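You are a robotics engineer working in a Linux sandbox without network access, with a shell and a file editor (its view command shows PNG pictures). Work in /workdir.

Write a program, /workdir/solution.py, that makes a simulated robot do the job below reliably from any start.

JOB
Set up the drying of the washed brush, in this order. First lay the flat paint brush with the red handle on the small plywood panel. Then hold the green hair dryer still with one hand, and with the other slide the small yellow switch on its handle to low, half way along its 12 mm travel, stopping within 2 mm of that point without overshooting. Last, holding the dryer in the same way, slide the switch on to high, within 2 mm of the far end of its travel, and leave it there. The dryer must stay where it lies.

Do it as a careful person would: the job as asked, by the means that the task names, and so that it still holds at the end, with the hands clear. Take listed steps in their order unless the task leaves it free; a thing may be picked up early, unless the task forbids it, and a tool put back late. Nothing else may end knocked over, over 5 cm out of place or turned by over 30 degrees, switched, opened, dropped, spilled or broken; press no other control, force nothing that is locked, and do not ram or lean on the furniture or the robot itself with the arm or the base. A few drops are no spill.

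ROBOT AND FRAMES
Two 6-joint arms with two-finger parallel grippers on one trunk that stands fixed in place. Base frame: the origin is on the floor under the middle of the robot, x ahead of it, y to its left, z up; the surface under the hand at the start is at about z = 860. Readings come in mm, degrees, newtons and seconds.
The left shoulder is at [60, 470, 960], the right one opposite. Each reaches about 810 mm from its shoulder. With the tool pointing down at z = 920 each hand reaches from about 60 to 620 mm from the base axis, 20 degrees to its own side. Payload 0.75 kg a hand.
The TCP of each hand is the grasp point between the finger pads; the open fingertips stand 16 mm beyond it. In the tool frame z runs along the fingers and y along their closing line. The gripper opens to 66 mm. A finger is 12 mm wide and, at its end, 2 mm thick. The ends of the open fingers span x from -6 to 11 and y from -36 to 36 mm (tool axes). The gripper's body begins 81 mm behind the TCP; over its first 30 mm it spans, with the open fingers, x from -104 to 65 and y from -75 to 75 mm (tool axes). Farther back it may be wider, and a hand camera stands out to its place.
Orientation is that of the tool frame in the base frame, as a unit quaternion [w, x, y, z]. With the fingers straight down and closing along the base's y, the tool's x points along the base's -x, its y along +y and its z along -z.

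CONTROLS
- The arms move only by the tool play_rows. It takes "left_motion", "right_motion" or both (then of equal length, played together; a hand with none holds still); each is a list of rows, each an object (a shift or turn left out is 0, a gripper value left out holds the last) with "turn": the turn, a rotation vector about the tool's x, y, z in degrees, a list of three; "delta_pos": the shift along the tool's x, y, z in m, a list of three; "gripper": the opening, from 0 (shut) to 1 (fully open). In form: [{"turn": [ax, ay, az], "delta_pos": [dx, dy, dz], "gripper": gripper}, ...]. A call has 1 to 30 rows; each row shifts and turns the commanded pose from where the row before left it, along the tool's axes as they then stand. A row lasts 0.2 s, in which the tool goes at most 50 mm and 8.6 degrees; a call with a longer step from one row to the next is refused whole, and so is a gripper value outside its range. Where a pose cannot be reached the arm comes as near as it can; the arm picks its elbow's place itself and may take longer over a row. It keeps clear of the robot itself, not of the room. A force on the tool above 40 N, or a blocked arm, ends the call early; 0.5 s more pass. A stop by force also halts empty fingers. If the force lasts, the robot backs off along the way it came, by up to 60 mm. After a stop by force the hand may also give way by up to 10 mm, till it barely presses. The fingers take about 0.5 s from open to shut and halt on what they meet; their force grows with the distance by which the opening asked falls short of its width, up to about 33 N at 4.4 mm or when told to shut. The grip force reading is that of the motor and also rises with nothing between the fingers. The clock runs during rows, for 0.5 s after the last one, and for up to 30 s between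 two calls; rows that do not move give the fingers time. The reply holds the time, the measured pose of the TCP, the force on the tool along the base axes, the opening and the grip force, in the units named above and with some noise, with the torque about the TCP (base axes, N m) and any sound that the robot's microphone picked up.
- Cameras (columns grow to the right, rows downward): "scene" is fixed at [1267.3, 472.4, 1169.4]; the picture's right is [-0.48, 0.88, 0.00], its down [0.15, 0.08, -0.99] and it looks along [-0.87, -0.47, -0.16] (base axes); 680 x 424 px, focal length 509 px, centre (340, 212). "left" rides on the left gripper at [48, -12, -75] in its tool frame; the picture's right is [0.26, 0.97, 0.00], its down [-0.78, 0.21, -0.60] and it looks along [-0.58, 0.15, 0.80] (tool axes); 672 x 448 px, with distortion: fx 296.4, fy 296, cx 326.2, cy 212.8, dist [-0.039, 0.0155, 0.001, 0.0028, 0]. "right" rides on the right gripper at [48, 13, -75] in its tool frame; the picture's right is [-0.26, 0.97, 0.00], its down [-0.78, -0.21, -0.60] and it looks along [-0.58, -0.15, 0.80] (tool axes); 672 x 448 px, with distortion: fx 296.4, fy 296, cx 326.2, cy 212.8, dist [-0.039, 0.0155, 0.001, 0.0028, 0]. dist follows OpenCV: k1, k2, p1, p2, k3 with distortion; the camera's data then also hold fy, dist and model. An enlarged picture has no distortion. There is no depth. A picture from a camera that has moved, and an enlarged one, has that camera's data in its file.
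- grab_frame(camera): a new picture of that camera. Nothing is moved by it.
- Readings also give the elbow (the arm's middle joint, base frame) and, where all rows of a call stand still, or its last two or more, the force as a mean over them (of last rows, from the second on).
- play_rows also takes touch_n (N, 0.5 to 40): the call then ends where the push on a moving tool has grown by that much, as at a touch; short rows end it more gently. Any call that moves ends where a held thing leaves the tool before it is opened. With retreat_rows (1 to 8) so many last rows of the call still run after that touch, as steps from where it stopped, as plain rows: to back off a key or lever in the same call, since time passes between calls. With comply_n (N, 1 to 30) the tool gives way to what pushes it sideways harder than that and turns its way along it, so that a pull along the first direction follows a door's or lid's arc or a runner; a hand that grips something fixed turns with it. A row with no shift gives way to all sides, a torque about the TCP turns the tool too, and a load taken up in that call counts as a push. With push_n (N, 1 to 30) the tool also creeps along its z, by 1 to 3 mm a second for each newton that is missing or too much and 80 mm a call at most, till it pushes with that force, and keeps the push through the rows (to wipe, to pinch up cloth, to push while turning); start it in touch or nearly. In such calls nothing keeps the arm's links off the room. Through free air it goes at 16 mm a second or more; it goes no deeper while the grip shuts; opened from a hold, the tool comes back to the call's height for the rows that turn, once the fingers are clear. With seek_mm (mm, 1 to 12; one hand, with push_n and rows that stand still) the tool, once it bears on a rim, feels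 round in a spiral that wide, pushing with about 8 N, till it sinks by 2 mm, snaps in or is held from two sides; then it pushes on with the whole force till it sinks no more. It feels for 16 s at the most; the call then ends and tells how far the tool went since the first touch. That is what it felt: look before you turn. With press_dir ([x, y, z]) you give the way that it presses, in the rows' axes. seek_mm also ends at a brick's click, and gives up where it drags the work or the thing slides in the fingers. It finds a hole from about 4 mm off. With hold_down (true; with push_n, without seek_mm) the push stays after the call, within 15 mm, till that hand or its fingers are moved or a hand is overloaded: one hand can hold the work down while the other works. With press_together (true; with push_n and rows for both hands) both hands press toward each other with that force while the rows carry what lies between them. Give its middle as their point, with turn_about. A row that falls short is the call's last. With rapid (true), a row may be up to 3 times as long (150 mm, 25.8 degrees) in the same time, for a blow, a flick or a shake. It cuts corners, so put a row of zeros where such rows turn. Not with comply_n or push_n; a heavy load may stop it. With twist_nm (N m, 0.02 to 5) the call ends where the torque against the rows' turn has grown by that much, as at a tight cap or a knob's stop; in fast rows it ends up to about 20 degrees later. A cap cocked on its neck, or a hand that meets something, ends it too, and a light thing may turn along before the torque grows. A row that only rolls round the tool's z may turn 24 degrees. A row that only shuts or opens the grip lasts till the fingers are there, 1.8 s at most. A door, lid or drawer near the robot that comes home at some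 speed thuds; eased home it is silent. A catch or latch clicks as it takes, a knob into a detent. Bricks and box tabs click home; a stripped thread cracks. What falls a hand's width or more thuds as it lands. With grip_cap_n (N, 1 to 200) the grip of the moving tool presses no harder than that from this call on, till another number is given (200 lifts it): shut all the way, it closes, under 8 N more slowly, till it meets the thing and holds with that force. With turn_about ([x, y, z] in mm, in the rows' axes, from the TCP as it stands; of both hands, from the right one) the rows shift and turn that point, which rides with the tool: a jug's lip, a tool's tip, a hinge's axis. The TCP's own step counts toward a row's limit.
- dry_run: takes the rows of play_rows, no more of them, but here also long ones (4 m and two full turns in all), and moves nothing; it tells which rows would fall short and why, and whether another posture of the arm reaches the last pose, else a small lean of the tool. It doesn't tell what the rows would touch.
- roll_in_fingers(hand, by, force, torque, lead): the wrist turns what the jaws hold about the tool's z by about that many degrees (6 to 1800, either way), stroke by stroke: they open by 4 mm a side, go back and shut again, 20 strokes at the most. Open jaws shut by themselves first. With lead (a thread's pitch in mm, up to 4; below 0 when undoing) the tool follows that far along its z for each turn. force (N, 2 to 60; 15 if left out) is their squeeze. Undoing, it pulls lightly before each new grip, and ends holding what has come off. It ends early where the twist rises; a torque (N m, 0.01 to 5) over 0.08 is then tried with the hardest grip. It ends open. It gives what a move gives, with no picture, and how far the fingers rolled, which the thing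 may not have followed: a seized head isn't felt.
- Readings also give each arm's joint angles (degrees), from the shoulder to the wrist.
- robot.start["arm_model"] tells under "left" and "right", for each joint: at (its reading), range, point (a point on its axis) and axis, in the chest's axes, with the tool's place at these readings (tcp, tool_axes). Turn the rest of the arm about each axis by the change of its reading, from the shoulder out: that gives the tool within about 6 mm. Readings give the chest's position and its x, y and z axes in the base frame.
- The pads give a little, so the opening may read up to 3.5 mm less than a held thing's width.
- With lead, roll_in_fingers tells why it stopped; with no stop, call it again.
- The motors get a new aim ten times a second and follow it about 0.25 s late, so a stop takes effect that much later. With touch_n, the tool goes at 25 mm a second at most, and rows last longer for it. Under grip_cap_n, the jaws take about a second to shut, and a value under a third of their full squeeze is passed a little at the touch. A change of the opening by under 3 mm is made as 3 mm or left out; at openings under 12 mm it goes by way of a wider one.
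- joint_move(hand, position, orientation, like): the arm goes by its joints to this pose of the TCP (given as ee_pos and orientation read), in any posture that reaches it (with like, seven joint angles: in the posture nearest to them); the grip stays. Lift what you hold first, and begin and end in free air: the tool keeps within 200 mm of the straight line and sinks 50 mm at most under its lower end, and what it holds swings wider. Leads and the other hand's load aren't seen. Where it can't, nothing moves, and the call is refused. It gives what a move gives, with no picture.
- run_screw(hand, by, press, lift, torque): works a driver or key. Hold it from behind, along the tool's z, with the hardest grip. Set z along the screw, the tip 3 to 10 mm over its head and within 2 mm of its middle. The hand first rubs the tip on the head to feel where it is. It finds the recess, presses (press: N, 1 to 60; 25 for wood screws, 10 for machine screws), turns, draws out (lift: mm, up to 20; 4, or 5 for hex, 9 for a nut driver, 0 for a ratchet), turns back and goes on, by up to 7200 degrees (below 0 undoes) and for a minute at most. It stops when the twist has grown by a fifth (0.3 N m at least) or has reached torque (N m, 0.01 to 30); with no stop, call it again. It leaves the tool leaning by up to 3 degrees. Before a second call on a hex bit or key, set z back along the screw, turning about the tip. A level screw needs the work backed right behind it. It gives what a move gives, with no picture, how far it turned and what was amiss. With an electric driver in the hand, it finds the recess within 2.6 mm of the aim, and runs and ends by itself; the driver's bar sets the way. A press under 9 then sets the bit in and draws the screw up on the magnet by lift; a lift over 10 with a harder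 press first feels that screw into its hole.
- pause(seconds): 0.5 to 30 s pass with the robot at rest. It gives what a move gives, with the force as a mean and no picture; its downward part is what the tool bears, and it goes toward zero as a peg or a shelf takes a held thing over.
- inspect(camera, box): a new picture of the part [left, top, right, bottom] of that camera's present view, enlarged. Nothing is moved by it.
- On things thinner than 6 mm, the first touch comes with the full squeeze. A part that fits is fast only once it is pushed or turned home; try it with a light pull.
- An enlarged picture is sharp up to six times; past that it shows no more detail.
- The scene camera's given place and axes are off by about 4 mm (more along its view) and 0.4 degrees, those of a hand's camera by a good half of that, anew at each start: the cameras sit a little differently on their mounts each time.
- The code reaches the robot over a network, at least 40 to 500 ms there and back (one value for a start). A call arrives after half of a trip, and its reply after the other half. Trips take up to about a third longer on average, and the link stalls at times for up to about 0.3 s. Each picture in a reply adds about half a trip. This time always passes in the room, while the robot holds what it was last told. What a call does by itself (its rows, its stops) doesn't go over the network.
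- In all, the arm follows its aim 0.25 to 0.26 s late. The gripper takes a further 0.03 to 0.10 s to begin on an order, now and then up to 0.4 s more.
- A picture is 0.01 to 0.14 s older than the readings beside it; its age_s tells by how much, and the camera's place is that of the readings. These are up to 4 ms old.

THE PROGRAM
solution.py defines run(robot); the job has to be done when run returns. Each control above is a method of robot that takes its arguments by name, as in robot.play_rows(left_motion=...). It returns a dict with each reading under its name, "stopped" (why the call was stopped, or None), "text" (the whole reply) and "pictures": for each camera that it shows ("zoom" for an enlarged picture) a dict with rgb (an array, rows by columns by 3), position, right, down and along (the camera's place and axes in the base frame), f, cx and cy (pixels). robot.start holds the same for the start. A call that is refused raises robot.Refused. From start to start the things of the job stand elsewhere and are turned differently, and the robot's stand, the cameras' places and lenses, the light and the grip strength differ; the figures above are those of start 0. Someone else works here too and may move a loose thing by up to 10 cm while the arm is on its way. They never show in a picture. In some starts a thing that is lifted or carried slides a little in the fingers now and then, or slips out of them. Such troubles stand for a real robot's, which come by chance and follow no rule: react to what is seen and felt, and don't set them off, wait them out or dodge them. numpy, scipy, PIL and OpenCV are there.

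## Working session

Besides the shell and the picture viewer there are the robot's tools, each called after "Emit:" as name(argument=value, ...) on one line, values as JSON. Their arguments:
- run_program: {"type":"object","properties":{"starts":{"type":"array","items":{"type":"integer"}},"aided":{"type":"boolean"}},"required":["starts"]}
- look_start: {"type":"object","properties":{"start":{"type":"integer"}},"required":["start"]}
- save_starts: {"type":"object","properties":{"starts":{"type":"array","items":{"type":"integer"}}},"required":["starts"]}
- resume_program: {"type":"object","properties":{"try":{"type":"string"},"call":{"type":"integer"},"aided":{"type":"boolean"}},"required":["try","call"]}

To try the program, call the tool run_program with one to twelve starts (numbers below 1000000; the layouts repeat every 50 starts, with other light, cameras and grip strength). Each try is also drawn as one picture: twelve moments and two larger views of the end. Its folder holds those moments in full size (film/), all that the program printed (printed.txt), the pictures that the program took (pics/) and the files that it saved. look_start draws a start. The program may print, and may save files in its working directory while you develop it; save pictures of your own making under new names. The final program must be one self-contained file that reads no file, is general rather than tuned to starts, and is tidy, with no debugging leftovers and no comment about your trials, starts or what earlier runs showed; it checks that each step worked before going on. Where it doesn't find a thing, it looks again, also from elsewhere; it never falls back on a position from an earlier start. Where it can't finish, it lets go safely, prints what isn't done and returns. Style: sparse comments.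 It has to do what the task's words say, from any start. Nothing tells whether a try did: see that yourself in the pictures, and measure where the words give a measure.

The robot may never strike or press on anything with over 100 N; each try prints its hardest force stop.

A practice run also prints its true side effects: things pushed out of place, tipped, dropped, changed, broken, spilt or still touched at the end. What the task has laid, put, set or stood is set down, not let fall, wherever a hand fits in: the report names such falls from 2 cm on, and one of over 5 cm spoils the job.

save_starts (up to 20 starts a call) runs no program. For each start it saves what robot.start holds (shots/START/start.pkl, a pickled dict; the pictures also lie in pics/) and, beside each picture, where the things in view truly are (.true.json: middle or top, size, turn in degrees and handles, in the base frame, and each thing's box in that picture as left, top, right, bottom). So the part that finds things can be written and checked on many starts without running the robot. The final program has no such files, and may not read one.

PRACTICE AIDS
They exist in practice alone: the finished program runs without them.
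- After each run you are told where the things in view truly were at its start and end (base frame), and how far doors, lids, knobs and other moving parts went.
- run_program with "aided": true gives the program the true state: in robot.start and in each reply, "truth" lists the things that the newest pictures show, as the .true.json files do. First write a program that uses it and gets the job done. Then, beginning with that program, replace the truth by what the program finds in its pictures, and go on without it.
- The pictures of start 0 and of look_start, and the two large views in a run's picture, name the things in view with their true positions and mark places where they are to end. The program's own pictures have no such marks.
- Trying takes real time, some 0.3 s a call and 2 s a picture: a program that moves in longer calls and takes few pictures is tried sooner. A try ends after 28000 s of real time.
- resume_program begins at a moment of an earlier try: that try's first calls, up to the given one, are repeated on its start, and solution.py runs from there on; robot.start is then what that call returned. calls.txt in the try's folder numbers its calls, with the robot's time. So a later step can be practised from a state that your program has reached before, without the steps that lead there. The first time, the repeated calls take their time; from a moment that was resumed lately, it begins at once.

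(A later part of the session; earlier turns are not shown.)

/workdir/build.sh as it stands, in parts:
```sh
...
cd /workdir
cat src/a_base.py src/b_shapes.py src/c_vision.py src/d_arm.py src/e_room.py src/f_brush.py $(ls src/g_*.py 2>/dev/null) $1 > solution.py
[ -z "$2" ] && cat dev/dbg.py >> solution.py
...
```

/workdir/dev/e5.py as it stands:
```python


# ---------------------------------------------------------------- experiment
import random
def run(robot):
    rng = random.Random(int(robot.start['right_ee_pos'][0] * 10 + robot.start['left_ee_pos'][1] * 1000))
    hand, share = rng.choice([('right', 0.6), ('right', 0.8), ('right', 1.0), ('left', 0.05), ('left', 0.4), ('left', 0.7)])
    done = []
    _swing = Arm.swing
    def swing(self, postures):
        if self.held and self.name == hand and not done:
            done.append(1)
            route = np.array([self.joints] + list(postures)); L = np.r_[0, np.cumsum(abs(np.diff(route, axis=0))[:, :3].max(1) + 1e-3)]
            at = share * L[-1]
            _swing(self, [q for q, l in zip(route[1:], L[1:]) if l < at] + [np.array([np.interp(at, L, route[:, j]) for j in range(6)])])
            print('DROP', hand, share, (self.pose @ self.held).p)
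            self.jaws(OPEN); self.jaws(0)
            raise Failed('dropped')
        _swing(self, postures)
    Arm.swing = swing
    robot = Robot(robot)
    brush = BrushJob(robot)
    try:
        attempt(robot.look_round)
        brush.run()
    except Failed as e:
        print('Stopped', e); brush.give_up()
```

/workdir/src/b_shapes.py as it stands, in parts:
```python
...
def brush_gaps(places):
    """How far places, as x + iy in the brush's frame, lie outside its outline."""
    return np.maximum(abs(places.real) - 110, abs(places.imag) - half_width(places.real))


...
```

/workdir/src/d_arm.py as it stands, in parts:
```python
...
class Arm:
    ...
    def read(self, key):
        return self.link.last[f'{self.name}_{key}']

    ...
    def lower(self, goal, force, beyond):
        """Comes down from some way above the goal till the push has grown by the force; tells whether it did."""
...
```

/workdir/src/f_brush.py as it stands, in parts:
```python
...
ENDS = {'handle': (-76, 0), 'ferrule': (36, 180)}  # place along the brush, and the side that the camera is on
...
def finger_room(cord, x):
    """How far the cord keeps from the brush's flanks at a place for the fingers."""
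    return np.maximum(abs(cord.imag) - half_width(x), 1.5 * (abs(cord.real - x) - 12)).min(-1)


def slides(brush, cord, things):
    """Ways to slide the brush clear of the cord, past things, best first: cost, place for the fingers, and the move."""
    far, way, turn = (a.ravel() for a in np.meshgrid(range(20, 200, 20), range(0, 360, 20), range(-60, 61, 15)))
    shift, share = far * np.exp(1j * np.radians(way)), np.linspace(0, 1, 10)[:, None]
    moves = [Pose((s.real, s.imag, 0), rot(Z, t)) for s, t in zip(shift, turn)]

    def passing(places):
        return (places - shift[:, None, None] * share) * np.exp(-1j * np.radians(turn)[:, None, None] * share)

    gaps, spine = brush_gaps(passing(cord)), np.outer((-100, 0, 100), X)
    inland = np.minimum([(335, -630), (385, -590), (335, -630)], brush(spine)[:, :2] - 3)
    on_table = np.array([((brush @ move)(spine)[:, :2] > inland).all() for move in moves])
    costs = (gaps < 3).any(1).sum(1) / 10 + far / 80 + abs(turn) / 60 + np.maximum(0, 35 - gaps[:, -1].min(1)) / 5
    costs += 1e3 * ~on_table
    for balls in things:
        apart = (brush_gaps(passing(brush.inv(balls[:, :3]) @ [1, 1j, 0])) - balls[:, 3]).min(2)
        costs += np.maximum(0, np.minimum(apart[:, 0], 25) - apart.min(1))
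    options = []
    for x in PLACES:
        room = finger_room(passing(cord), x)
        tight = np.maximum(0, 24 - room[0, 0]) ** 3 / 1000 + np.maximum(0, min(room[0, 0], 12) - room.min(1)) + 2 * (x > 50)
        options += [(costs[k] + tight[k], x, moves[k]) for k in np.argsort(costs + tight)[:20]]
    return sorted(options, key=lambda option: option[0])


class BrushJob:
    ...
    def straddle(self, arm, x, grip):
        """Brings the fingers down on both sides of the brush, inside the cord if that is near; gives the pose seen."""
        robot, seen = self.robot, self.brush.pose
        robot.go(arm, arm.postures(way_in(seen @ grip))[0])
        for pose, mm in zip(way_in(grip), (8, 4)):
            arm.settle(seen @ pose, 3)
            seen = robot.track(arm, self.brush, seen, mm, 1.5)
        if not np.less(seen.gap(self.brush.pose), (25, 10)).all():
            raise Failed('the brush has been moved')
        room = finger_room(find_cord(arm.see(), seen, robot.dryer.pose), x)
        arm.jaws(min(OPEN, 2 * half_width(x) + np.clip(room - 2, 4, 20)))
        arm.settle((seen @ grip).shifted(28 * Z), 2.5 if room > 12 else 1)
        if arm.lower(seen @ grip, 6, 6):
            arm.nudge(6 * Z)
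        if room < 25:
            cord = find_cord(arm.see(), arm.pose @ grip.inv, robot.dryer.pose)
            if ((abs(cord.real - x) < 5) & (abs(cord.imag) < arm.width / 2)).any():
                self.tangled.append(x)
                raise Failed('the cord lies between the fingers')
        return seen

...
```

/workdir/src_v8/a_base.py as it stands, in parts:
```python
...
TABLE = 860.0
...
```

View /workdir/runs/038_start13/film.png

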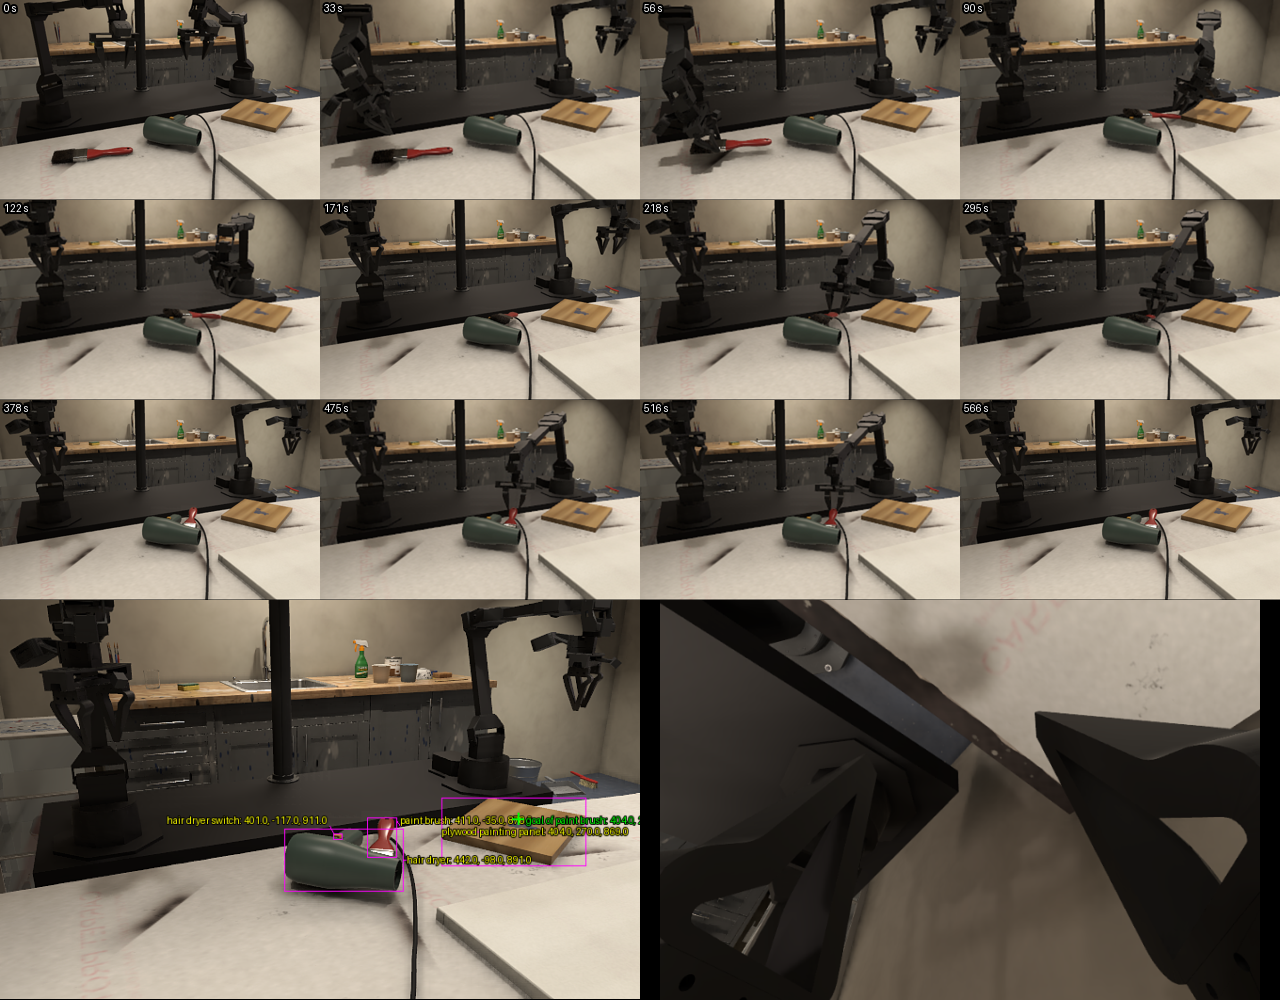

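```bash
cd /workdir; sed -n 33,110p runs/038_start13/dbg.txt | cut -c1-200
```

```text
DROP right 0.6 [394.5 -43.1 992.2]
 jaws c46-47 0.0s right (66.0,) w 66.0 F 0.1
 jaws c47-48 0.0s right (0,) w 0.0 F 22.2
Brush: dropped.
 jaws c48-49 0.0s right (66.0,) w 66.0 F 0.0
 go c49-50 0.0s right [ -0.  -16.6  99.8   0.   96.7 112.8] miss [-3.7  0.   2.4] w 66.0
  f012 c51 find brush [317.3  17.9 866.4] -122.3 up [0.2 0.2] err [-63.7  28.9 -32.6  -0.3  -0.2 -26.3] {'red': (66, 0.85), 'bristle': (5, 0.13)}
 go c51-52 0.0s left [ -64.    -0.3   76.2    1.9   74.1 -153.7] miss [ 1.7 -5.2 -2.8] w 66.0
  f013 c53 find brush [388.6 -13.4 886.4] -92.2 up [2.6 0.1] err [  7.6  -2.4 -12.6  -2.6   0.1   3.8] {'red': (116, 0.97), 'bristle': (16, 0.67)}
 go c53-54 0.0s left [ -58.9   13.7   57.6    1.6   78.7 -153. ] miss [ 3.9 -3.6 -3.8] w 66.0
  f014 c55 find brush [383.1 -14.5 900.2] -94.9 up [ 8.7 -0.4] err [ 2.1 -3.5  1.2 -8.6  1.2  1.1] {'red': (114, 0.96), 'bristle': (45, 0.71)}
  f015 cord gap -6.4 {-92: 74, -76: 50, -60: 26, -44: 3, -30: 2, 26: 5, 36: 1, 46: -4, 70: 2}
  slides [(np.float64(9.2), -92, array([20.,  0.]), 0), (np.float64(9.2), -76, array([20.,  0.]), 0), (np.float64(10.9), -92, array([15., 13.]), -15)]
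  straddle -92 [ 0.3 -0.  -1. ]
 go c55-56 0.0s left [ -39.    17.6   84.9  -24.6   64.3 -115.9] miss [ 1.2  0.7 -8.9] w 66.0
 settle c56-57 0.0s left miss [ 0.6  1.1 -0.9  0.4 -0.1  0.3] lag [-1.5 -1.6  8. ]
  f016 c58 fit brush [383.3 -13.2 897.4] -95.6 up [ 9.5 -0.2] err [ 2.3 -2.2 -1.6 -9.5  1.2  0.3] {'red': (125, 0.98)}
 settle c58-60 0.0s left miss [-1.3 -0.9 -2.4 -0.3  0.2 -0.6] lag [1.8 0.7 8.7]
  f017 c61 fit brush [382.9 -13.6 897.6] -96.0 up [ 9.9 -0.1] err [ 1.9 -2.6 -1.4 -9.9  1.2 -0. ] {'red': (83, 1.0)}
  f018 cord gap 980.1 {-92: 986, -76: 985, -60: 986, -44: 989, -30: 990, 26: 975, 36: 975, 46: 975, 70: 975}
 jaws c62-63 0.0s left (np.float64(48.7),) w 49.0 F 0.1
 settle c63-65 0.0s left miss [ 1.2 -1.4  0.9 -0.2 -0.2 -0.1] lag [-2.3  3.6  3.6]
 lower c65-77 0.0s left False tip [392.5  76.4 868.9] F [4.1, -3.7, 5.3]
 jaws c77-78 0.0s left (0,) w 17.3 F 29.0
Brush: the left hand has missed the brush.
 jaws c78-79 0.0s left (66.0,) w 66.0 F 0.1
 go c81-82 0.0s left [  -0.   -16.6   99.8    0.    96.7 -109. ] miss [-4.5 -0.8  4.5] w 66.0
  f019 c83 find brush [312.8  21.3 864.3] -122.7 up [0.3 0.4] err [-69.2  32.3 -34.7  -0.4  -0.3 -26.7] {'red': (69, 0.86), 'bristle': (3, 0.08)}
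 go c83-84 0.0s left [ -64.3   -1.4   77.5    1.9   73.9 -153.7] miss [ 1.3 -5.9 -2.6] w 66.0
  f020 c85 find brush [389.9 -13.4 884. ] -91.9 up [2.3 0.1] err [  7.9  -2.4 -15.   -2.3   0.1   4.1] {'red': (118, 1.0), 'bristle': (13, 0.59)}
 go c85-86 0.0s left [ -58.7   13.9   57.4    1.6   78.8 -152.9] miss [ 3.2 -2.1 -4.1] w 66.0
  f021 c87 find brush [382.9 -14.1 900.4] -94.9 up [ 8.8 -0. ] err [ 0.9 -3.1  1.4 -8.8  0.9  1.1] {'red': (113, 0.95), 'bristle': (44, 0.7)}
  f022 cord gap 1.8 {-92: 75, -76: 51, -60: 27, -44: 4, -30: 2, 26: 57, 36: 67, 46: 77, 70: 98}
  slides [(np.float64(4.8), -92, array([46., 39.]), 60), (np.float64(4.8), -76, array([46., 39.]), 60), (np.float64(4.8), 26, array([46., 39.]), 60)]
  straddle -92 [-0.2  0.  -1. ]
 go c87-88 0.0s left [-48.8  30.6  59.8   0.8  90.4  46.1] miss [ 0.4  1.  -5.7] w 66.0
 settle c88-90 0.0s left miss [ 0.5 -0.9  1.6  0.1  0.   0.2] lag [-0.5 -0.8  6.1]
  f023 c91 fit brush [386.9 -13.5 898.8] -95.5 up [ 9.5 -0.2] err [ 4.9 -2.5 -0.2 -9.5  1.2  0.5] {'red': (152, 0.98), 'bristle': (46, 0.78)}
 settle c91-94 0.0s left miss [ 0.8  1.   1.7 -0.   0.1 -0.1] lag [ 1.4 -0.8  6.7]
  f024 c95 fit brush [385.7 -13.6 898.9] -95.7 up [9.5 0.1] err [ 3.7 -2.6 -0.1 -9.5  0.9  0.3] {'red': (164, 1.0), 'bristle': (44, 0.79)}
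  f025 cord gap -0.7 {-92: 50, -76: 31, -60: 8, -44: -1, -30: 1, 26: 83, 36: 98, 46: 113, 70: 149}
 jaws c96-97 0.0s left (np.float64(48.7),) w 49.0 F 0.1
 settle c97-99 0.0s left miss [-0.7 -0.5  0.5 -0.  -0.2  0. ] lag [0.1 1.1 3.3]
 lower c99-111 0.0s left False tip [393.6  75.9 868.8] F [-12.3, 15.4, -1.9]
 jaws c111-112 0.0s left (0,) w 27.6 F 28.5
 lower c114-128 0.0s left True tip [352.5   6.5 865. ] F [13.8, -17.7, 17.4]
 jaws c129-130 0.0s left (41.6,) w 40.8 F 0.2
 go c132-133 0.0s left [ -0.  -16.6  99.8   0.   96.7  -2.3] miss [-1.5 -0.6  4.8] w 41.3
 jaws c133-134 0.0s left (66.0,) w 66.0 F 0.0
 slide_clear c87-134 1.5s (None, True)
  f026 c135 find brush NONE
 go c135-136 0.0s right [ 58.9  28.7  39.8  -3.6  81.7 126.7] miss [-0.2  1.7 -0.2] w 66.0
  f027 c137 find brush [417.2 -58.5 907. ] -45.5 up [ 8.4 -0.7] err [ 2.2 -4.5 -4.  -6.5 -5.4  0.4] {'red': (116, 0.99), 'bristle': (17, 0.28)}
 go c137-138 0.0s right [ -0.  -16.6  99.8   0.   96.7 126.5] miss [-3.2 -0.5  1.3] w 66.0
 go c138-139 0.0s left [ -63.8   22.8   45.9    3.9   81.5 -127.3] miss [ 1.4 -4.1 -2.8] w 66.0
  f028 c140 find brush [416.9 -56.4 898.7] -42.8 up [ 4.3 -1.7] err [  1.9  -2.4 -12.3  -4.2  -1.9   3.1] {'red': (124, 0.98), 'bristle': (13, 0.21)}
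  f029 cord gap 2.1 {-92: 6, -76: 2, -60: 6, -44: 16, -30: 22, 26: 31, 36: 35, 46: 38, 70: 44}
  slides [(np.float64(8.3), 36, array([-3., 20.]), 15), (np.float64(8.3), 46, array([-3., 20.]), 15), (np.float64(8.3), -30, array([-3., 20.]), 15)]
  straddle -92 [ 0.4 -0.  -0.9]
 go c140-142 0.1s left [-61.7  13.6  90.8  10.4  47.7 155.8] miss [ 1.4  1.  10.9] w 66.0
 settle c142-144 0.0s left miss [ 0.5 -1.2  2.  -0.9 -0.5  0.1] lag [ -1.9   1.1 -14.9]
  f030 c145 fit brush [414.5 -60.8 902.2] -46.4 up [ 5.3 -1.2] err [-0.5 -6.8 -8.8 -4.7 -2.8 -0.4] {'red': (104, 1.0)}
 settle c145-148 0.0s left miss [-0.3  0.2 -0.2  0.2 -0.1  0.1] lag [-1.7 -1.7  7.8]
  f031 c149 fit brush [414.  -61.7 903.1] -46.7 up [ 6.2 -1. ] err [-1.  -7.7 -7.9 -5.2 -3.6 -0.8] {'red': (89, 1.0)}
  f032 cord gap 2.5 {-92: 3, -76: 3, -60: 10, -44: 20, -30: 29, 26: 49, 36: 60, 46: 75, 70: 111}
 jaws c150-151 0.0s left (np.float64(32.7),) w 33.1 F 0.1
 settle c151-158 0.0s left miss [ 0.5 -0.  -0.4 -0.7 -0.1 -0.2] lag [-0.5  2.1  3.4]
 lower c158-171 0.0s left False tip [352.6   4.3 880.2] F [-0.5, 1.6, 6.3]
  f033 cord gap 980.1 {-92: 986, -76: 985, -60: 986, -44: 989, -30: 990, 26: 975, 36: 975, 46: 975, 70: 975}
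 jaws c172-173 0.0s left (0,) w 17.5 F 28.7
Brush: the left hand has missed the brush.
 jaws c173-174 0.0s left (66.0,) w 65.5 F 0.2
 go c176-177 0.0s left [ -0.  -16.6  99.8   0.   96.7 158.6] miss [-3.6 -1.6  5.3] w 65.5
  f034 c178 find brush NONE
 go c178-179 0.0s right [ 58.9  28.7  39.8  -3.6  81.7 126.7] miss [1.1 1.  0.1] w 66.0
  f035 c180 find brush [421.2 -58.5 904.7] -45.5 up [ 6.4 -1. ] err [ 1.2 -4.5 -6.3 -5.3 -3.7  0.5] {'red': (118, 0.98), 'bristle': (10, 0.16)}
 go c180-181 0.0s right [ -0.  -16.6  99.8   0.   96.7 126.6] miss [-3.8 -0.1  2.4] w 66.0
 go c181-182 0.0s left [-47.8  23.3  45.2  -4.   81.8 157.4] miss [ 2.5 -5.2 -1.8] w 65.5
```

```bash
cd /workdir; for f in $(grep -l -i -E "slipped|left the tool|leaves|held thing" runs/0[12]*/dbg.txt runs/03[0-8]*/dbg.txt runs/03[0-8]*/printed.txt runs/02*/printed.txt 2>/dev/null); do echo "== $f"; grep -n -i -E -B3 "slipped|left the tool|held thing" $f | cut -c1-170 | head -16; done 2>/dev/null | head -150
```

```text
== runs/019_start11/dbg.txt
94- jaws c138-139 0.0s right (20.5,) w 21.0 F 0.1
95- watch c140-141 0.2s w 20.5/21.0 tip [-0.9 -2.9  1.5] s 5.35 true 5.3 off -8.3 dryer [480.0, 1.0, 891.0] 32.0 8
96- push_to c124-141 1.8s None
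97:   [stopped] 142 stopped in row 4 (right hand): the held thing left the tool; the commanded pose is now the measured one clock: 198.0
== runs/022_start13/dbg.txt
28- lower c28-38 0.0s right True tip [ 458.1 -421.1  864.7] F [4.3, -2.8, 12.8]
29- jaws c39-40 0.0s right (0,) w 50.2 F 28.4
30- take c39-40 0.0s (None, 'right ferrule in hand [37.1  0.  -4.4]', 'true', array([ -7.8, -36.3,  -3. ]))
31:   [stopped] 41 stopped in row 5 (right hand): the held thing left the tool; the commanded pose is now the
32:Brush: the right arm was stopped: stopped in row 5 (right hand): the held thing left the tool; the commanded pose is now the measured one.
== runs/023_start52/dbg.txt
29- lower c30-36 0.0s right True tip [ 540.  -397.3  871.1] F [21.7, 1.3, 13.0]
30- jaws c37-38 0.0s right (0,) w 50.2 F 27.0
31- take c37-38 0.0s (None, 'right ferrule in hand [34.9  0.9  2.6]', 'true', array([37.5, -6.8,  2.5]))
32:   [stopped] 40 stopped in row 10 (right hand): the held thing left the tool; the commanded pose is now th
33:Brush: the right arm was stopped: stopped in row 10 (right hand): the held thing left the tool; the commanded pose is now the measured one.
== runs/023_start54/dbg.txt
26- lower c23-28 0.0s right True tip [ 606.2 -231.5  868.5] F [10.5, 3.7, 6.9]
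27- jaws c29-30 0.0s right (0,) w 30.1 F 26.0
28- take c29-30 0.0s (None, 'right handle in hand [-75.8  -0.6   5.1]', 'true', array([44.3, 71.3,  3.1]))
29:   [stopped] 32 stopped in row 7 (right hand): the held thing left the tool; the commanded pose is now the
30:Brush: the right arm was stopped: stopped in row 7 (right hand): the held thing left the tool; the commanded pose is now the measured one.
== runs/023_start57/dbg.txt
28- lower c28-39 0.0s right True tip [ 395.  -386.4  861.7] F [-2.8, -1.4, 14.6]
29- jaws c40-41 0.0s right (0,) w 30.1 F 32.9
30- take c40-41 0.0s (None, 'right handle in hand [-75.3  -0.6  -5.1]', 'true', array([-59.3, -58.7,  -6.2]))
31:   [stopped] 43 stopped in row 6 (right hand): the held thing left the tool; the commanded pose is now the
32:Brush: the right arm was stopped: stopped in row 6 (right hand): the held thing left the tool; the commanded pose is now the measured one.
== runs/027_start205/dbg.txt
27- jaws c33-34 0.0s right (0,) w 30.3 F 20.8
28- take c33-34 0.0s (None, 'right handle in hand [-75.4  -0.3  -2.6]', 'true', array([ 58.4, -49.5,  -0.5]))
29- lift c14-35 0.7s (False, np.float64(50.3))
30:   [stopped] 36 stopped in row 8 (right hand): the held thing left the tool; the commanded pose is now the
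31:Brush: the right arm was stopped: stopped in row 8 (right hand): the held thing left the tool; the commanded pose is now the measured one.
== runs/031_start125/dbg.txt
28- jaws c39-40 0.0s right (0,) w 50.3 F 24.0
29- take c39-40 0.0s (None, 'right ferrule in hand [35.9  1.8 -3.9]', 'true', array([-23. ,  22.3,  -0.4]))
30- lift c16-41 0.9s (False, np.float64(66.0))
31:   [stopped] 42 stopped in row 1 (right hand): the held thing left the tool; the commanded pose is now the
32:Brush: the right arm was stopped: stopped in row 1 (right hand): the held thing left the tool; the commanded pose is now the measured one.
== runs/031_start70/dbg.txt
25- lower c23-31 0.0s right True tip [ 553.9 -335.1  865.9] F [7.1, 1.4, 7.7]
26- jaws c32-33 0.0s right (0,) w 50.2 F 22.8
27- take c32-33 0.0s (None, 'right ferrule in hand [37.3  0.4 -4.8]', 'true', array([27.3, 22.2, -2.5]))
28:   [stopped] 35 stopped in row 10 (right hand): the held thing left the tool; the commanded pose is now th
29:Brush: the right arm was stopped: stopped in row 10 (right hand): the held thing left the tool; the commanded pose is now the measured one.
== runs/035_start57/dbg.txt
51- lower c71-81 0.0s right True tip [ 349.3 -494.6  860.7] F [2.6, -8.5, 20.4]
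52- jaws c82-83 0.0s right (0,) w 30.1 F 33.0
53- take c82-83 0.0s (None, 'right handle in hand [-77.    0.8  -3.9]', 'true', array([-62.3, -58.8,  -7.2]))
54:   [stopped] 85 stopped in row 6 (right hand): the held thing left the tool; the commanded pose is now the
55:Brush: the right arm was stopped: stopped in row 6 (right hand): the held thing left the tool; the commanded pose is now the measured one.
== runs/037_start10/dbg.txt
27- lower c22-32 0.0s right True tip [ 386.4 -468.6  860.8] F [1.5, -2.6, 15.6]
28- jaws c33-34 0.0s right (0,) w 30.2 F 33.9
29- take c33-34 0.0s (None, 'right handle in hand [-76.6  -0.9  -3.2]', 'true', array([-66.8, -49.1,  -8. ]))
30:   [stopped] 36 stopped in row 5 (right hand): the held thing left the tool; the commanded pose is now the
31:Brush: the right arm was stopped: stopped in row 5 (right hand): the held thing left the tool; the commanded pose is now the measured one.
== runs/037_start21/dbg.txt
68- lower c78-88 0.0s left True tip [373.6 218.9 883.4] F [2.1, -3.3, 10.7]
69- jaws c89-90 0.0s left (0,) w 50.4 F 21.2
70- take c89-90 0.0s (None, 'left ferrule in hand [35.7 -0.4 -6. ]', 'true', array([-37.2,  10.2,  -3. ]))
71:   [stopped] 91 stopped in row 5 (left hand): the held thing left the tool; the commanded pose is now the 
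72:Brush: the left arm was stopped: stopped in row 5 (left hand): the held thing left the tool; the commanded pose is now the measured one.
== runs/031_start125/printed.txt
1:right ferrule | c42    [stopped] 42 stopped in row 1 (right hand): the held thing left the tool; the commanded pose is now the | c42 Brush: the right arm was stopped: s
== runs/031_start70/printed.txt
1:right ferrule | c35    [stopped] 35 stopped in row 10 (right hand): the held thing left the tool; the commanded pose is now th | c35 Brush: the right arm was stopped: s
== runs/032_start33/printed.txt
1:Brush: the right arm was stopped: stopped in row 1 (right hand): the held thing left the tool; the commanded pose is now the measured one.
== runs/032_start38/printed.txt
1:Brush: the right arm was stopped: stopped in row 6 (right hand): the held thing left the tool; the commanded pose is now the measured one.
2:Brush: the right arm was stopped: stopped in row 5 (right hand): the held thing left the tool; the commanded pose is now the measured one.
3:Brush: the right arm was stopped: stopped in row 6 (right hand): the held thing left the tool; the commanded pose is now the measured one.
== runs/035_start57/printed.txt
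1:g-25 | x-92/49 | slid | x-76/50 | right handle | c85    [stopped] 85 stopped in row 6 (right hand): the held thing left the tool; the commanded pose is now the | c85 Br
== runs/037_start10/printed.txt
1:x-76/50 | right handle | c36    [stopped] 36 stopped in row 5 (right hand): the held thing left the tool; the commanded pose is now the | c36 Brush: the right arm was s
== runs/037_start21/printed.txt
1:x-76/50 | right handle | left ferrule | c62 DROP left 0.7 [ 412.8  211.6 1141.9] | c64 Brush: dropped. | x36/66 | left ferrule | c91    [stopped] 91 stopped in row 5 (l
== runs/022_start13/printed.txt
1:right ferrule | c41    [stopped] 41 stopped in row 5 (right hand): the held thing left the tool; the commanded pose is now the | c41 Brush: the right arm was stopped: s
== runs/023_start52/printed.txt
1:right ferrule | c40    [stopped] 40 stopped in row 10 (right hand): the held thing left the tool; the commanded pose is now th | c40 Brush: the right arm was stopped: s
== runs/023_start54/printed.txt
1:right handle | c32    [stopped] 32 stopped in row 7 (right hand): the held thing left the tool; the commanded pose is now the | c32 Brush: the right arm was stopped: st
== runs/023_start57/printed.txt
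1:right handle | c43    [stopped] 43 stopped in row 6 (right hand): the held thing left the tool; the commanded pose is now the | c43 Brush: the right arm was stopped: st
== runs/027_start205/printed.txt
1:right handle | c36    [stopped] 36 stopped in row 8 (right hand): the held thing left the tool; the commanded pose is now the | c36 Brush: the right arm was stopped: st
== runs/028_start22/printed.txt
1:Brush: the right arm was stopped: stopped in row 5 (right hand): the held thing left the tool; the commanded pose is now the measured one.
```

```bash
cd /workdir; python3 - <<'E'
p='src/f_brush.py'; s=open(p).read()
s=s.replace('''        options = []
        for end, (x, facing) in ENDS.items():
            if brush_gaps(cord).min() > 6 and finger_room(cord, x) > 14:
''','''        options, fell_on_top = [], self.end and brush.p[2] > TABLE + 16
        for end, (x, facing) in ENDS.items():
            if (fell_on_top or brush_gaps(cord).min() > 6) and finger_room(cord, x) > 14:
''')
s=s.replace('''        if arm.lower(seen @ grip, 6, 6):
''','''        propped = seen((x, 0, -8))[2] > TABLE + 9
        if arm.lower(seen @ grip, 6, -1 if propped else 6):
''')
open(p,'w').write(s)
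p='dev/e5.py'; s=open(p).read()
s=s.replace("hand, share = rng.choice([('right', 0.6), ('right', 0.8), ('right', 1.0), ('left', 0.05), ('left', 0.4), ('left', 0.7)])","hand, share = 'right', round(rng.uniform(0.3, 0.75), 2)")
open(p,'w').write(s)
E
./build.sh dev/e5.py
```

```text
1646 solution.py
```

Emit:
run_program(starts=[13,0,4,7,12,16,19,21,24,34,11,9], aided=true)

```text
start 13: the program ran to its end; ended at 140 s after 97 calls; force stops 0; side effects: none; picture: runs/039_start13/film.png
truly, at the start (base frame, mm): paint brush middle [465.0, -385.0, 868.0], turned -102.0 degrees; plywood painting panel middle [404.0, 270.0, 869.0], turned -60.0 degrees; hair dryer middle [448.0, -93.0, 891.0], turned -141.0 degrees; hair dryer switch middle [406.0, -108.0, 910.0], slid to -0.0 (shut 0.0, open 12.0)
truly, at the end (base frame, mm): paint brush middle [418.0, 285.0, 886.0], turned -56.0 degrees; plywood painting panel middle [409.0, 277.0, 869.0], turned -62.0 degrees; hair dryer middle [448.0, -93.0, 891.0], turned -141.0 degrees; hair dryer switch middle [405.0, -108.0, 911.0], slid to 0.1 (shut 0.0, open 12.0); spray can cap middle [635.0, 450.0, 1034.0], turned -80.0 degrees; black spray can middle [635.0, 450.0, 943.0], turned -80.0 degrees
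truly, parts that move: hair dryer switch slides from 0 (shut) to 12 (open) mm: -0 at the start, -0 to 0.1 on the way, 0.1 at the end; hair dryer impeller turns from 0 (shut) to 360 (open) degrees: -0.3 at the start, -0.3 to -0.3 on the way, -0.3 at the end
x36/66 | right ferrule | c44 DROP right 0.65 [392.  -18.9 992. ] | c46 Brush: dropped. | g-8 | x-76/50 | left handle | laid c97

start 0: the program ran to its end; ended at 150 s after 113 calls; force stops 0; side effects: none; picture: runs/039_start0/film.png
truly, at the start (base frame, mm): paint brush middle [552.0, -397.0, 868.0], turned -136.0 degrees; plywood painting panel middle [406.0, 245.0, 869.0], turned 85.0 degrees; hair dryer middle [401.0, -119.0, 891.0], turned -140.0 degrees; hair dryer switch middle [358.0, -134.0, 910.0], slid to -0.0 (shut 0.0, open 12.0); hair dryer impeller middle [399.0, -205.0, 900.0], turned to -0.5 degrees (shut 0.0, open 360.0); spray can cap middle [635.0, 500.0, 1034.0], turned -80.0 degrees; black spray can middle [635.0, 500.0, 943.0], turned -80.0 degrees; webbing spray can middle [597.0, 672.0, 929.0], turned -53.0 degrees; spray can cap middle [770.0, 465.0, 1034.0], turned -105.0 degrees; white spray can middle [770.0, 465.0, 943.0], turned -105.0 degrees; grey painted glass shard middle [421.0, 856.0, 865.0], turned -90.0 degrees
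truly, at the end (base frame, mm): paint brush middle [416.0, 236.0, 886.0], turned -96.0 degrees; plywood painting panel middle [410.0, 245.0, 869.0], turned 84.0 degrees; hair dryer middle [401.0, -119.0, 891.0], turned -140.0 degrees; spray can cap middle [635.0, 500.0, 1034.0], turned -80.0 degrees
truly, parts that move: hair dryer switch slides from 0 (shut) to 12 (open) mm: -0 at the start, -0 to -0 on the way, -0 at the end; hair dryer impeller turns from 0 (shut) to 360 (open) degrees: -0.5 at the start, -0.5 to -0.5 on the way, -0.5 at the end
x36/66 | right ferrule | c41 DROP right 0.38 [ 507.7 -295.6  988.7] | c43 Brush: dropped. | x36/66 | right ferrule | left handle | laid c113

start 4: the program ran to its end; ended at 258 s after 225 calls; force stops 0; side effects: none; picture: runs/039_start4/film.png
truly, at the start (base frame, mm): paint brush middle [561.0, -303.0, 868.0], turned -126.0 degrees; plywood painting panel middle [435.0, 290.0, 869.0], turned 161.0 degrees; hair dryer middle [441.0, -46.0, 888.0], turned -118.0 degrees; hair dryer switch middle [409.0, -72.0, 913.0], slid to -0.0 (shut 0.0, open 12.0)
truly, at the end (base frame, mm): paint brush middle [437.0, 302.0, 886.0], turned -40.0 degrees; plywood painting panel middle [436.0, 291.0, 869.0], turned 161.0 degrees; hair dryer middle [441.0, -45.0, 888.0], turned -118.0 degrees; hair dryer switch middle [409.0, -72.0, 913.0], slid to -0.0 (shut 0.0, open 12.0); spray can cap middle [635.0, 550.0, 1034.0], turned -80.0 degrees; black spray can middle [635.0, 550.0, 943.0], turned -80.0 degrees
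truly, parts that move: hair dryer switch slides from 0 (shut) to 12 (open) mm: -0 at the start, -0 to -0 on the way, -0 at the end; hair dryer impeller turns from 0 (shut) to 360 (open) degrees: -1.7 at the start, -1.7 to -1.6 on the way, -1.6 at the end
g-11 | g-11 | x26/66 | slid | g20 | x36/64 | right ferrule | c87 DROP right 0.39 [ 460.5 -168.7  990. ] | c89 Brush: dropped. | g-25 | g19 | x26/66 | slid | g39 | g35 | x36/64 | right ferrule | left handle | laid c225

start 7: the program ran to its end; ended at 238 s after 147 calls; force stops 0; side effects: none; picture: runs/039_start7/film.png
truly, at the start (base frame, mm): paint brush middle [454.0, -329.0, 868.0], turned 47.0 degrees; plywood painting panel middle [409.0, 250.0, 869.0], turned -118.0 degrees; hair dryer middle [444.0, -83.0, 888.0], turned -19.0 degrees; hair dryer impeller middle [516.0, -38.0, 906.0], turned to -0.5 degrees (shut 0.0, open 360.0)
truly, at the end (base frame, mm): paint brush middle [407.0, 270.0, 886.0], turned 66.0 degrees; plywood painting panel middle [409.0, 250.0, 869.0], turned -118.0 degrees; hair dryer middle [444.0, -83.0, 888.0], turned -19.0 degrees; hair dryer impeller middle [516.0, -38.0, 905.0], turned to -0.4 degrees (shut 0.0, open 360.0); spray can cap middle [635.0, 550.0, 1034.0], turned -80.0 degrees
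truly, parts that move: hair dryer impeller turns from 0 (shut) to 360 (open) degrees: -0.5 at the start, -0.5 to -0.4 on the way, -0.4 at the end; hair dryer switch slides from 0 (shut) to 12 (open) mm: -0 at the start, -0 to -0 on the way, -0 at the end
g-25 | x-92/49 | slid | x-76/50 | right handle | c82 DROP right 0.52 [ 391.  -215.3  980.9] | c84 Brush: dropped. | g23 | g15 | x-76/50 | right handle | left ferrule | laid c147

start 12: the program ran to its end; ended at 156 s after 115 calls; force stops 0; side effects: none; picture: runs/039_start12/film.png
truly, at the start (base frame, mm): paint brush middle [538.0, -350.0, 868.0], turned 24.0 degrees; plywood painting panel middle [404.0, 219.0, 869.0], turned -12.0 degrees; hair dryer middle [508.0, -135.0, 891.0], turned 170.0 degrees; hair dryer switch middle [470.0, -112.0, 910.0], slid to -0.0 (shut 0.0, open 12.0)
truly, at the end (base frame, mm): paint brush middle [410.0, 241.0, 886.0], turned -7.0 degrees; plywood painting panel middle [404.0, 220.0, 869.0], turned -12.0 degrees; hair dryer middle [508.0, -134.0, 891.0], turned 170.0 degrees; hair dryer switch middle [469.0, -112.0, 910.0], slid to -0.0 (shut 0.0, open 12.0); spray can cap middle [635.0, 450.0, 1034.0], turned -80.0 degrees; black spray can middle [635.0, 450.0, 943.0], turned -80.0 degrees
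truly, parts that move: hair dryer switch slides from 0 (shut) to 12 (open) mm: -0 at the start, -0 to -0 on the way, -0 at the end; hair dryer impeller turns from 0 (shut) to 360 (open) degrees: -1.8 at the start, -1.8 to -1.8 on the way, -1.8 at the end
x-76/50 | right handle | c42 DROP right 0.49 [ 476.1 -232.6 1003.2] | c44 Brush: dropped. | g28 | x-76/50 | right handle | left ferrule | laid c115

start 16: the program ran to its end; ended at 150 s after 113 calls; force stops 0; side effects: none; picture: runs/039_start16/film.png
truly, at the start (base frame, mm): paint brush middle [442.0, -493.0, 868.0], turned 108.0 degrees; plywood painting panel middle [448.0, 185.0, 869.0], turned -63.0 degrees; hair dryer middle [419.0, -140.0, 891.0], turned -48.0 degrees; hair dryer switch middle [436.0, -182.0, 910.0], slid to -0.0 (shut 0.0, open 12.0); hair dryer impeller middle [506.0, -138.0, 900.0], turned to -0.4 degrees (shut 0.0, open 360.0)
truly, at the end (base frame, mm): paint brush middle [442.0, 185.0, 886.0], turned -65.0 degrees; plywood painting panel middle [444.0, 183.0, 869.0], turned -62.0 degrees; hair dryer middle [422.0, -139.0, 891.0], turned -47.0 degrees; hair dryer switch middle [439.0, -180.0, 911.0], slid to -0.0 (shut 0.0, open 12.0); black spray can middle [635.0, 450.0, 943.0], turned -80.0 degrees; hair dryer impeller middle [509.0, -135.0, 900.0], turned to -0.4 degrees (shut 0.0, open 360.0)
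truly, parts that move: hair dryer switch slides from 0 (shut) to 12 (open) mm: -0 at the start, -0 to -0 on the way, -0 at the end; hair dryer impeller turns from 0 (shut) to 360 (open) degrees: -0.4 at the start, -0.4 to -0.4 on the way, -0.4 at the end
g36 | x-76/50 | right handle | c38 DROP right 0.32 [ 440.9 -272.8  970.1] | c40 Brush: dropped. | g-19 | g11 | x36/66 | right ferrule | left handle | laid c113

start 19: the program ran to its end; ended at 245 s after 191 calls; force stops 0; side effects: none; picture: runs/039_start19/film.png
truly, at the start (base frame, mm): paint brush middle [516.0, -489.0, 868.0], turned 34.0 degrees; plywood painting panel middle [410.0, 216.0, 869.0], turned -57.0 degrees; hair dryer middle [399.0, -118.0, 891.0], turned -173.0 degrees; hair dryer switch middle [355.0, -108.0, 910.0], slid to -0.0 (shut 0.0, open 12.0)
truly, at the end (base frame, mm): paint brush middle [417.0, 217.0, 886.0], turned 124.0 degrees; plywood painting panel middle [411.0, 216.0, 869.0], turned -57.0 degrees; hair dryer middle [397.0, -118.0, 891.0], turned -173.0 degrees; hair dryer switch middle [354.0, -108.0, 911.0], slid to -0.0 (shut 0.0, open 12.0); black spray can middle [635.0, 450.0, 943.0], turned -80.0 degrees
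truly, parts that move: hair dryer switch slides from 0 (shut) to 12 (open) mm: -0 at the start, -0 to -0 on the way, -0 at the end
x-76/50 | right handle | c39 DROP right 0.49 [ 454.8 -191.7  982.3] | c41 Brush: dropped. | g5 | x-92/48 | c68 Brush: the right hand has missed the brush. | g2 | x-92/48 | slid | g33 | x-76/50 | right handle | left ferrule | laid c191

start 21: the program ran to its end; ended at 154 s after 103 calls; force stops 0; side effects: none; picture: runs/039_start21/film.png
truly, at the start (base frame, mm): paint brush middle [453.0, -377.0, 868.0], turned 151.0 degrees; plywood painting panel middle [442.0, 181.0, 869.0], turned 160.0 degrees; hair dryer middle [370.0, -118.0, 891.0], turned 10.0 degrees; hair dryer switch middle [414.0, -126.0, 910.0], slid to -0.0 (shut 0.0, open 12.0); hair dryer impeller middle [415.0, -44.0, 900.0], turned to -0.6 degrees (shut 0.0, open 360.0)
truly, at the end (base frame, mm): paint brush middle [436.0, 184.0, 886.0], turned 161.0 degrees; plywood painting panel middle [442.0, 181.0, 869.0], turned 160.0 degrees; hair dryer middle [370.0, -118.0, 891.0], turned 10.0 degrees; hair dryer switch middle [414.0, -126.0, 910.0], slid to -0.0 (shut 0.0, open 12.0); hair dryer impeller middle [415.0, -44.0, 900.0], turned to -0.5 degrees (shut 0.0, open 360.0); white canvas middle [775.0, 235.0, 870.0], turned -90.0 degrees
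truly, parts that move: hair dryer switch slides from 0 (shut) to 12 (open) mm: -0 at the start, -0 to -0 on the way, -0 at the end; hair dryer impeller turns from 0 (shut) to 360 (open) degrees: -0.6 at the start, -0.6 to -0.5 on the way, -0.5 at the end
x-76/50 | right handle | c44 DROP right 0.59 [423.4  18.9 993.3] | c46 Brush: dropped. | x36/66 | left ferrule | laid c103

start 24: the program ran to its end; ended at 157 s after 113 calls; force stops 0; side effects: none; picture: runs/039_start24/film.png
truly, at the start (base frame, mm): paint brush middle [496.0, -431.0, 868.0], turned -39.0 degrees; plywood painting panel middle [426.0, 237.0, 869.0], turned 153.0 degrees; hair dryer middle [459.0, -115.0, 891.0], turned 55.0 degrees; hair dryer switch middle [496.0, -90.0, 911.0], slid to -0.0 (shut 0.0, open 12.0); hair dryer impeller middle [437.0, -32.0, 900.0], turned to -1.6 degrees (shut 0.0, open 360.0)
truly, at the end (base frame, mm): paint brush middle [429.0, 242.0, 886.0], turned -41.0 degrees; plywood painting panel middle [430.0, 242.0, 869.0], turned 152.0 degrees; hair dryer middle [459.0, -115.0, 891.0], turned 55.0 degrees; hair dryer switch middle [496.0, -90.0, 911.0], slid to -0.0 (shut 0.0, open 12.0); hair dryer impeller middle [437.0, -32.0, 900.0], turned to -1.6 degrees (shut 0.0, open 360.0); spray can cap middle [635.0, 500.0, 1034.0], turned -80.0 degrees; black spray can middle [635.0, 500.0, 943.0], turned -80.0 degrees
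truly, parts that move: hair dryer switch slides from 0 (shut) to 12 (open) mm: -0 at the start, -0 to -0 on the way, -0 at the end; hair dryer impeller turns from 0 (shut) to 360 (open) degrees: -1.6 at the start, -1.6 to -1.6 on the way, -1.6 at the end
x-76/50 | right handle | c42 DROP right 0.41 [ 358.3 -242.9  998.1] | c44 Brush: dropped. | x36/66 | right ferrule | left handle | laid c113

start 34: the program ran to its end; ended at 331 s after 242 calls; force stops 0; side effects: none; picture: runs/039_start34/film.png
truly, at the start (base frame, mm): paint brush middle [411.0, -312.0, 868.0], turned -173.0 degrees; plywood painting panel middle [471.0, 211.0, 869.0], turned 80.0 degrees; hair dryer middle [379.0, -100.0, 888.0], turned -24.0 degrees; hair dryer switch middle [408.0, -130.0, 914.0], slid to -0.0 (shut 0.0, open 12.0); hair dryer impeller middle [455.0, -62.0, 906.0], turned to 0.3 degrees (shut 0.0, open 360.0)
truly, at the end (base frame, mm): paint brush middle [398.0, -298.0, 884.0], turned 173.0 degrees; plywood painting panel middle [471.0, 211.0, 869.0], turned 80.0 degrees; hair dryer middle [381.0, -102.0, 888.0], turned -21.0 degrees; spray can cap middle [635.0, 550.0, 1034.0], turned -80.0 degrees; black spray can middle [635.0, 550.0, 943.0], turned -80.0 degrees
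truly, parts that move: hair dryer switch slides from 0 (shut) to 12 (open) mm: -0 at the start, -0 to -0 on the way, -0 at the end; hair dryer impeller turns from 0 (shut) to 360 (open) degrees: 0.3 at the start, 0.3 to 0.4 on the way, 0.4 at the end
g4 | g1 | g0 | x-30/28 | slid | g36 | g38 | x-76/50 | right handle | c93 DROP right 0.32 [ 407.8 -221.3  975.1] | c95 Brush: dropped. | g6 | x-76/50 | slid | g2 | g2 | x-76/48 | right handle | c183 Brush: the left hand cannot reach the brush. | c188 Brush: the brush is not where the left hand saw it. | c192 Brush: the brush is not where the left hand saw it. | c196 Brush: the brush is not where the left hand saw it. | c200 Brush: the brush is not where the left hand saw it. | c204 Brush: the brush is not where the left hand saw it. | c208 Brush: the brush is not where the left hand saw it. | c212 Brush: the brush is not where the left hand saw it. | c216 Brush: the brush is not where the left hand saw it. | c217 Stopped the brush could not be brought to the panel

start 11: the program ran to its end; ended at 152 s after 108 calls; force stops 0; side effects: none; picture: runs/039_start11/film.png
truly, at the start (base frame, mm): paint brush middle [423.0, -364.0, 868.0], turned -139.0 degrees; plywood painting panel middle [439.0, 342.0, 869.0], turned 104.0 degrees; hair dryer middle [479.0, 1.0, 891.0], turned 31.0 degrees; hair dryer switch middle [522.0, 10.0, 911.0], slid to -0.0 (shut 0.0, open 12.0); hair dryer impeller middle [492.0, 87.0, 900.0], turned to -1.6 degrees (shut 0.0, open 360.0)
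truly, at the end (base frame, mm): paint brush middle [447.0, 339.0, 886.0], turned 104.0 degrees; plywood painting panel middle [439.0, 342.0, 869.0], turned 105.0 degrees; hair dryer middle [479.0, 1.0, 891.0], turned 31.0 degrees; hair dryer switch middle [522.0, 10.0, 911.0], slid to -0.0 (shut 0.0, open 12.0); hair dryer impeller middle [492.0, 87.0, 900.0], turned to -1.6 degrees (shut 0.0, open 360.0); spray can cap middle [635.0, 600.0, 1034.0], turned -80.0 degrees; black spray can middle [635.0, 600.0, 943.0], turned -80.0 degrees
truly, parts that move: hair dryer switch slides from 0 (shut) to 12 (open) mm: -0 at the start, -0 to -0 on the way, -0 at the end; hair dryer impeller turns from 0 (shut) to 360 (open) degrees: -1.6 at the start, -1.6 to -1.6 on the way, -1.6 at the end
x-76/50 | right handle | c38 DROP right 0.47 [ 407.6 -158.4  963.3] | c40 Brush: dropped. | x-76/49 | right handle | left ferrule | laid c108

start 9: the program ran to its end; ended at 411 s after 270 calls; force stops 0; side effects: flat brush on the floor; picture: runs/039_start9/film.png
truly, at the start (base frame, mm): paint brush middle [482.0, -402.0, 868.0], turned 95.0 degrees; plywood painting panel middle [478.0, 160.0, 869.0], turned -30.0 degrees; hair dryer middle [517.0, -128.0, 888.0], turned -109.0 degrees; hair dryer switch middle [490.0, -159.0, 913.0], slid to -0.0 (shut 0.0, open 12.0)
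truly, at the end (base frame, mm): paint brush middle [44.0, -333.0, 8.0], turned -142.0 degrees; plywood painting panel middle [478.0, 160.0, 869.0], turned -30.0 degrees; hair dryer middle [517.0, -127.0, 888.0], turned -109.0 degrees; hair dryer switch middle [490.0, -159.0, 914.0], slid to -0.0 (shut 0.0, open 12.0); webbing spray can middle [647.0, 622.0, 929.0], turned -53.0 degrees; white painted glass shard middle [528.0, 805.0, 865.0], turned -90.0 degrees
truly, parts that move: hair dryer switch slides from 0 (shut) to 12 (open) mm: -0 at the start, -0 to -0 on the way, -0 at the end; hair dryer impeller turns from 0 (shut) to 360 (open) degrees: -0.8 at the start, -0.8 to -0.7 on the way, -0.7 at the end
g-25 | x-92/49 | slid | g28 | x-76/51 | right handle | c76 DROP right 0.72 [ 404.1 -184.6  948.4] | c78 Brush: dropped. | c98 Brush: the brush is not to be seen. | c117 Brush: the brush is not to be seen. | c136 Brush: the brush is not to be seen. | c155 Brush: the brush is not to be seen. | c174 Brush: the brush is not to be seen. | c193 Brush: the brush is not to be seen. | c212 Brush: the brush is not to be seen. | c231 Brush: the brush is not to be seen. | c250 Brush: the brush is not to be seen. | c269 Brush: the brush is not to be seen. | c270 Stopped the brush could not be brought to the panel
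```

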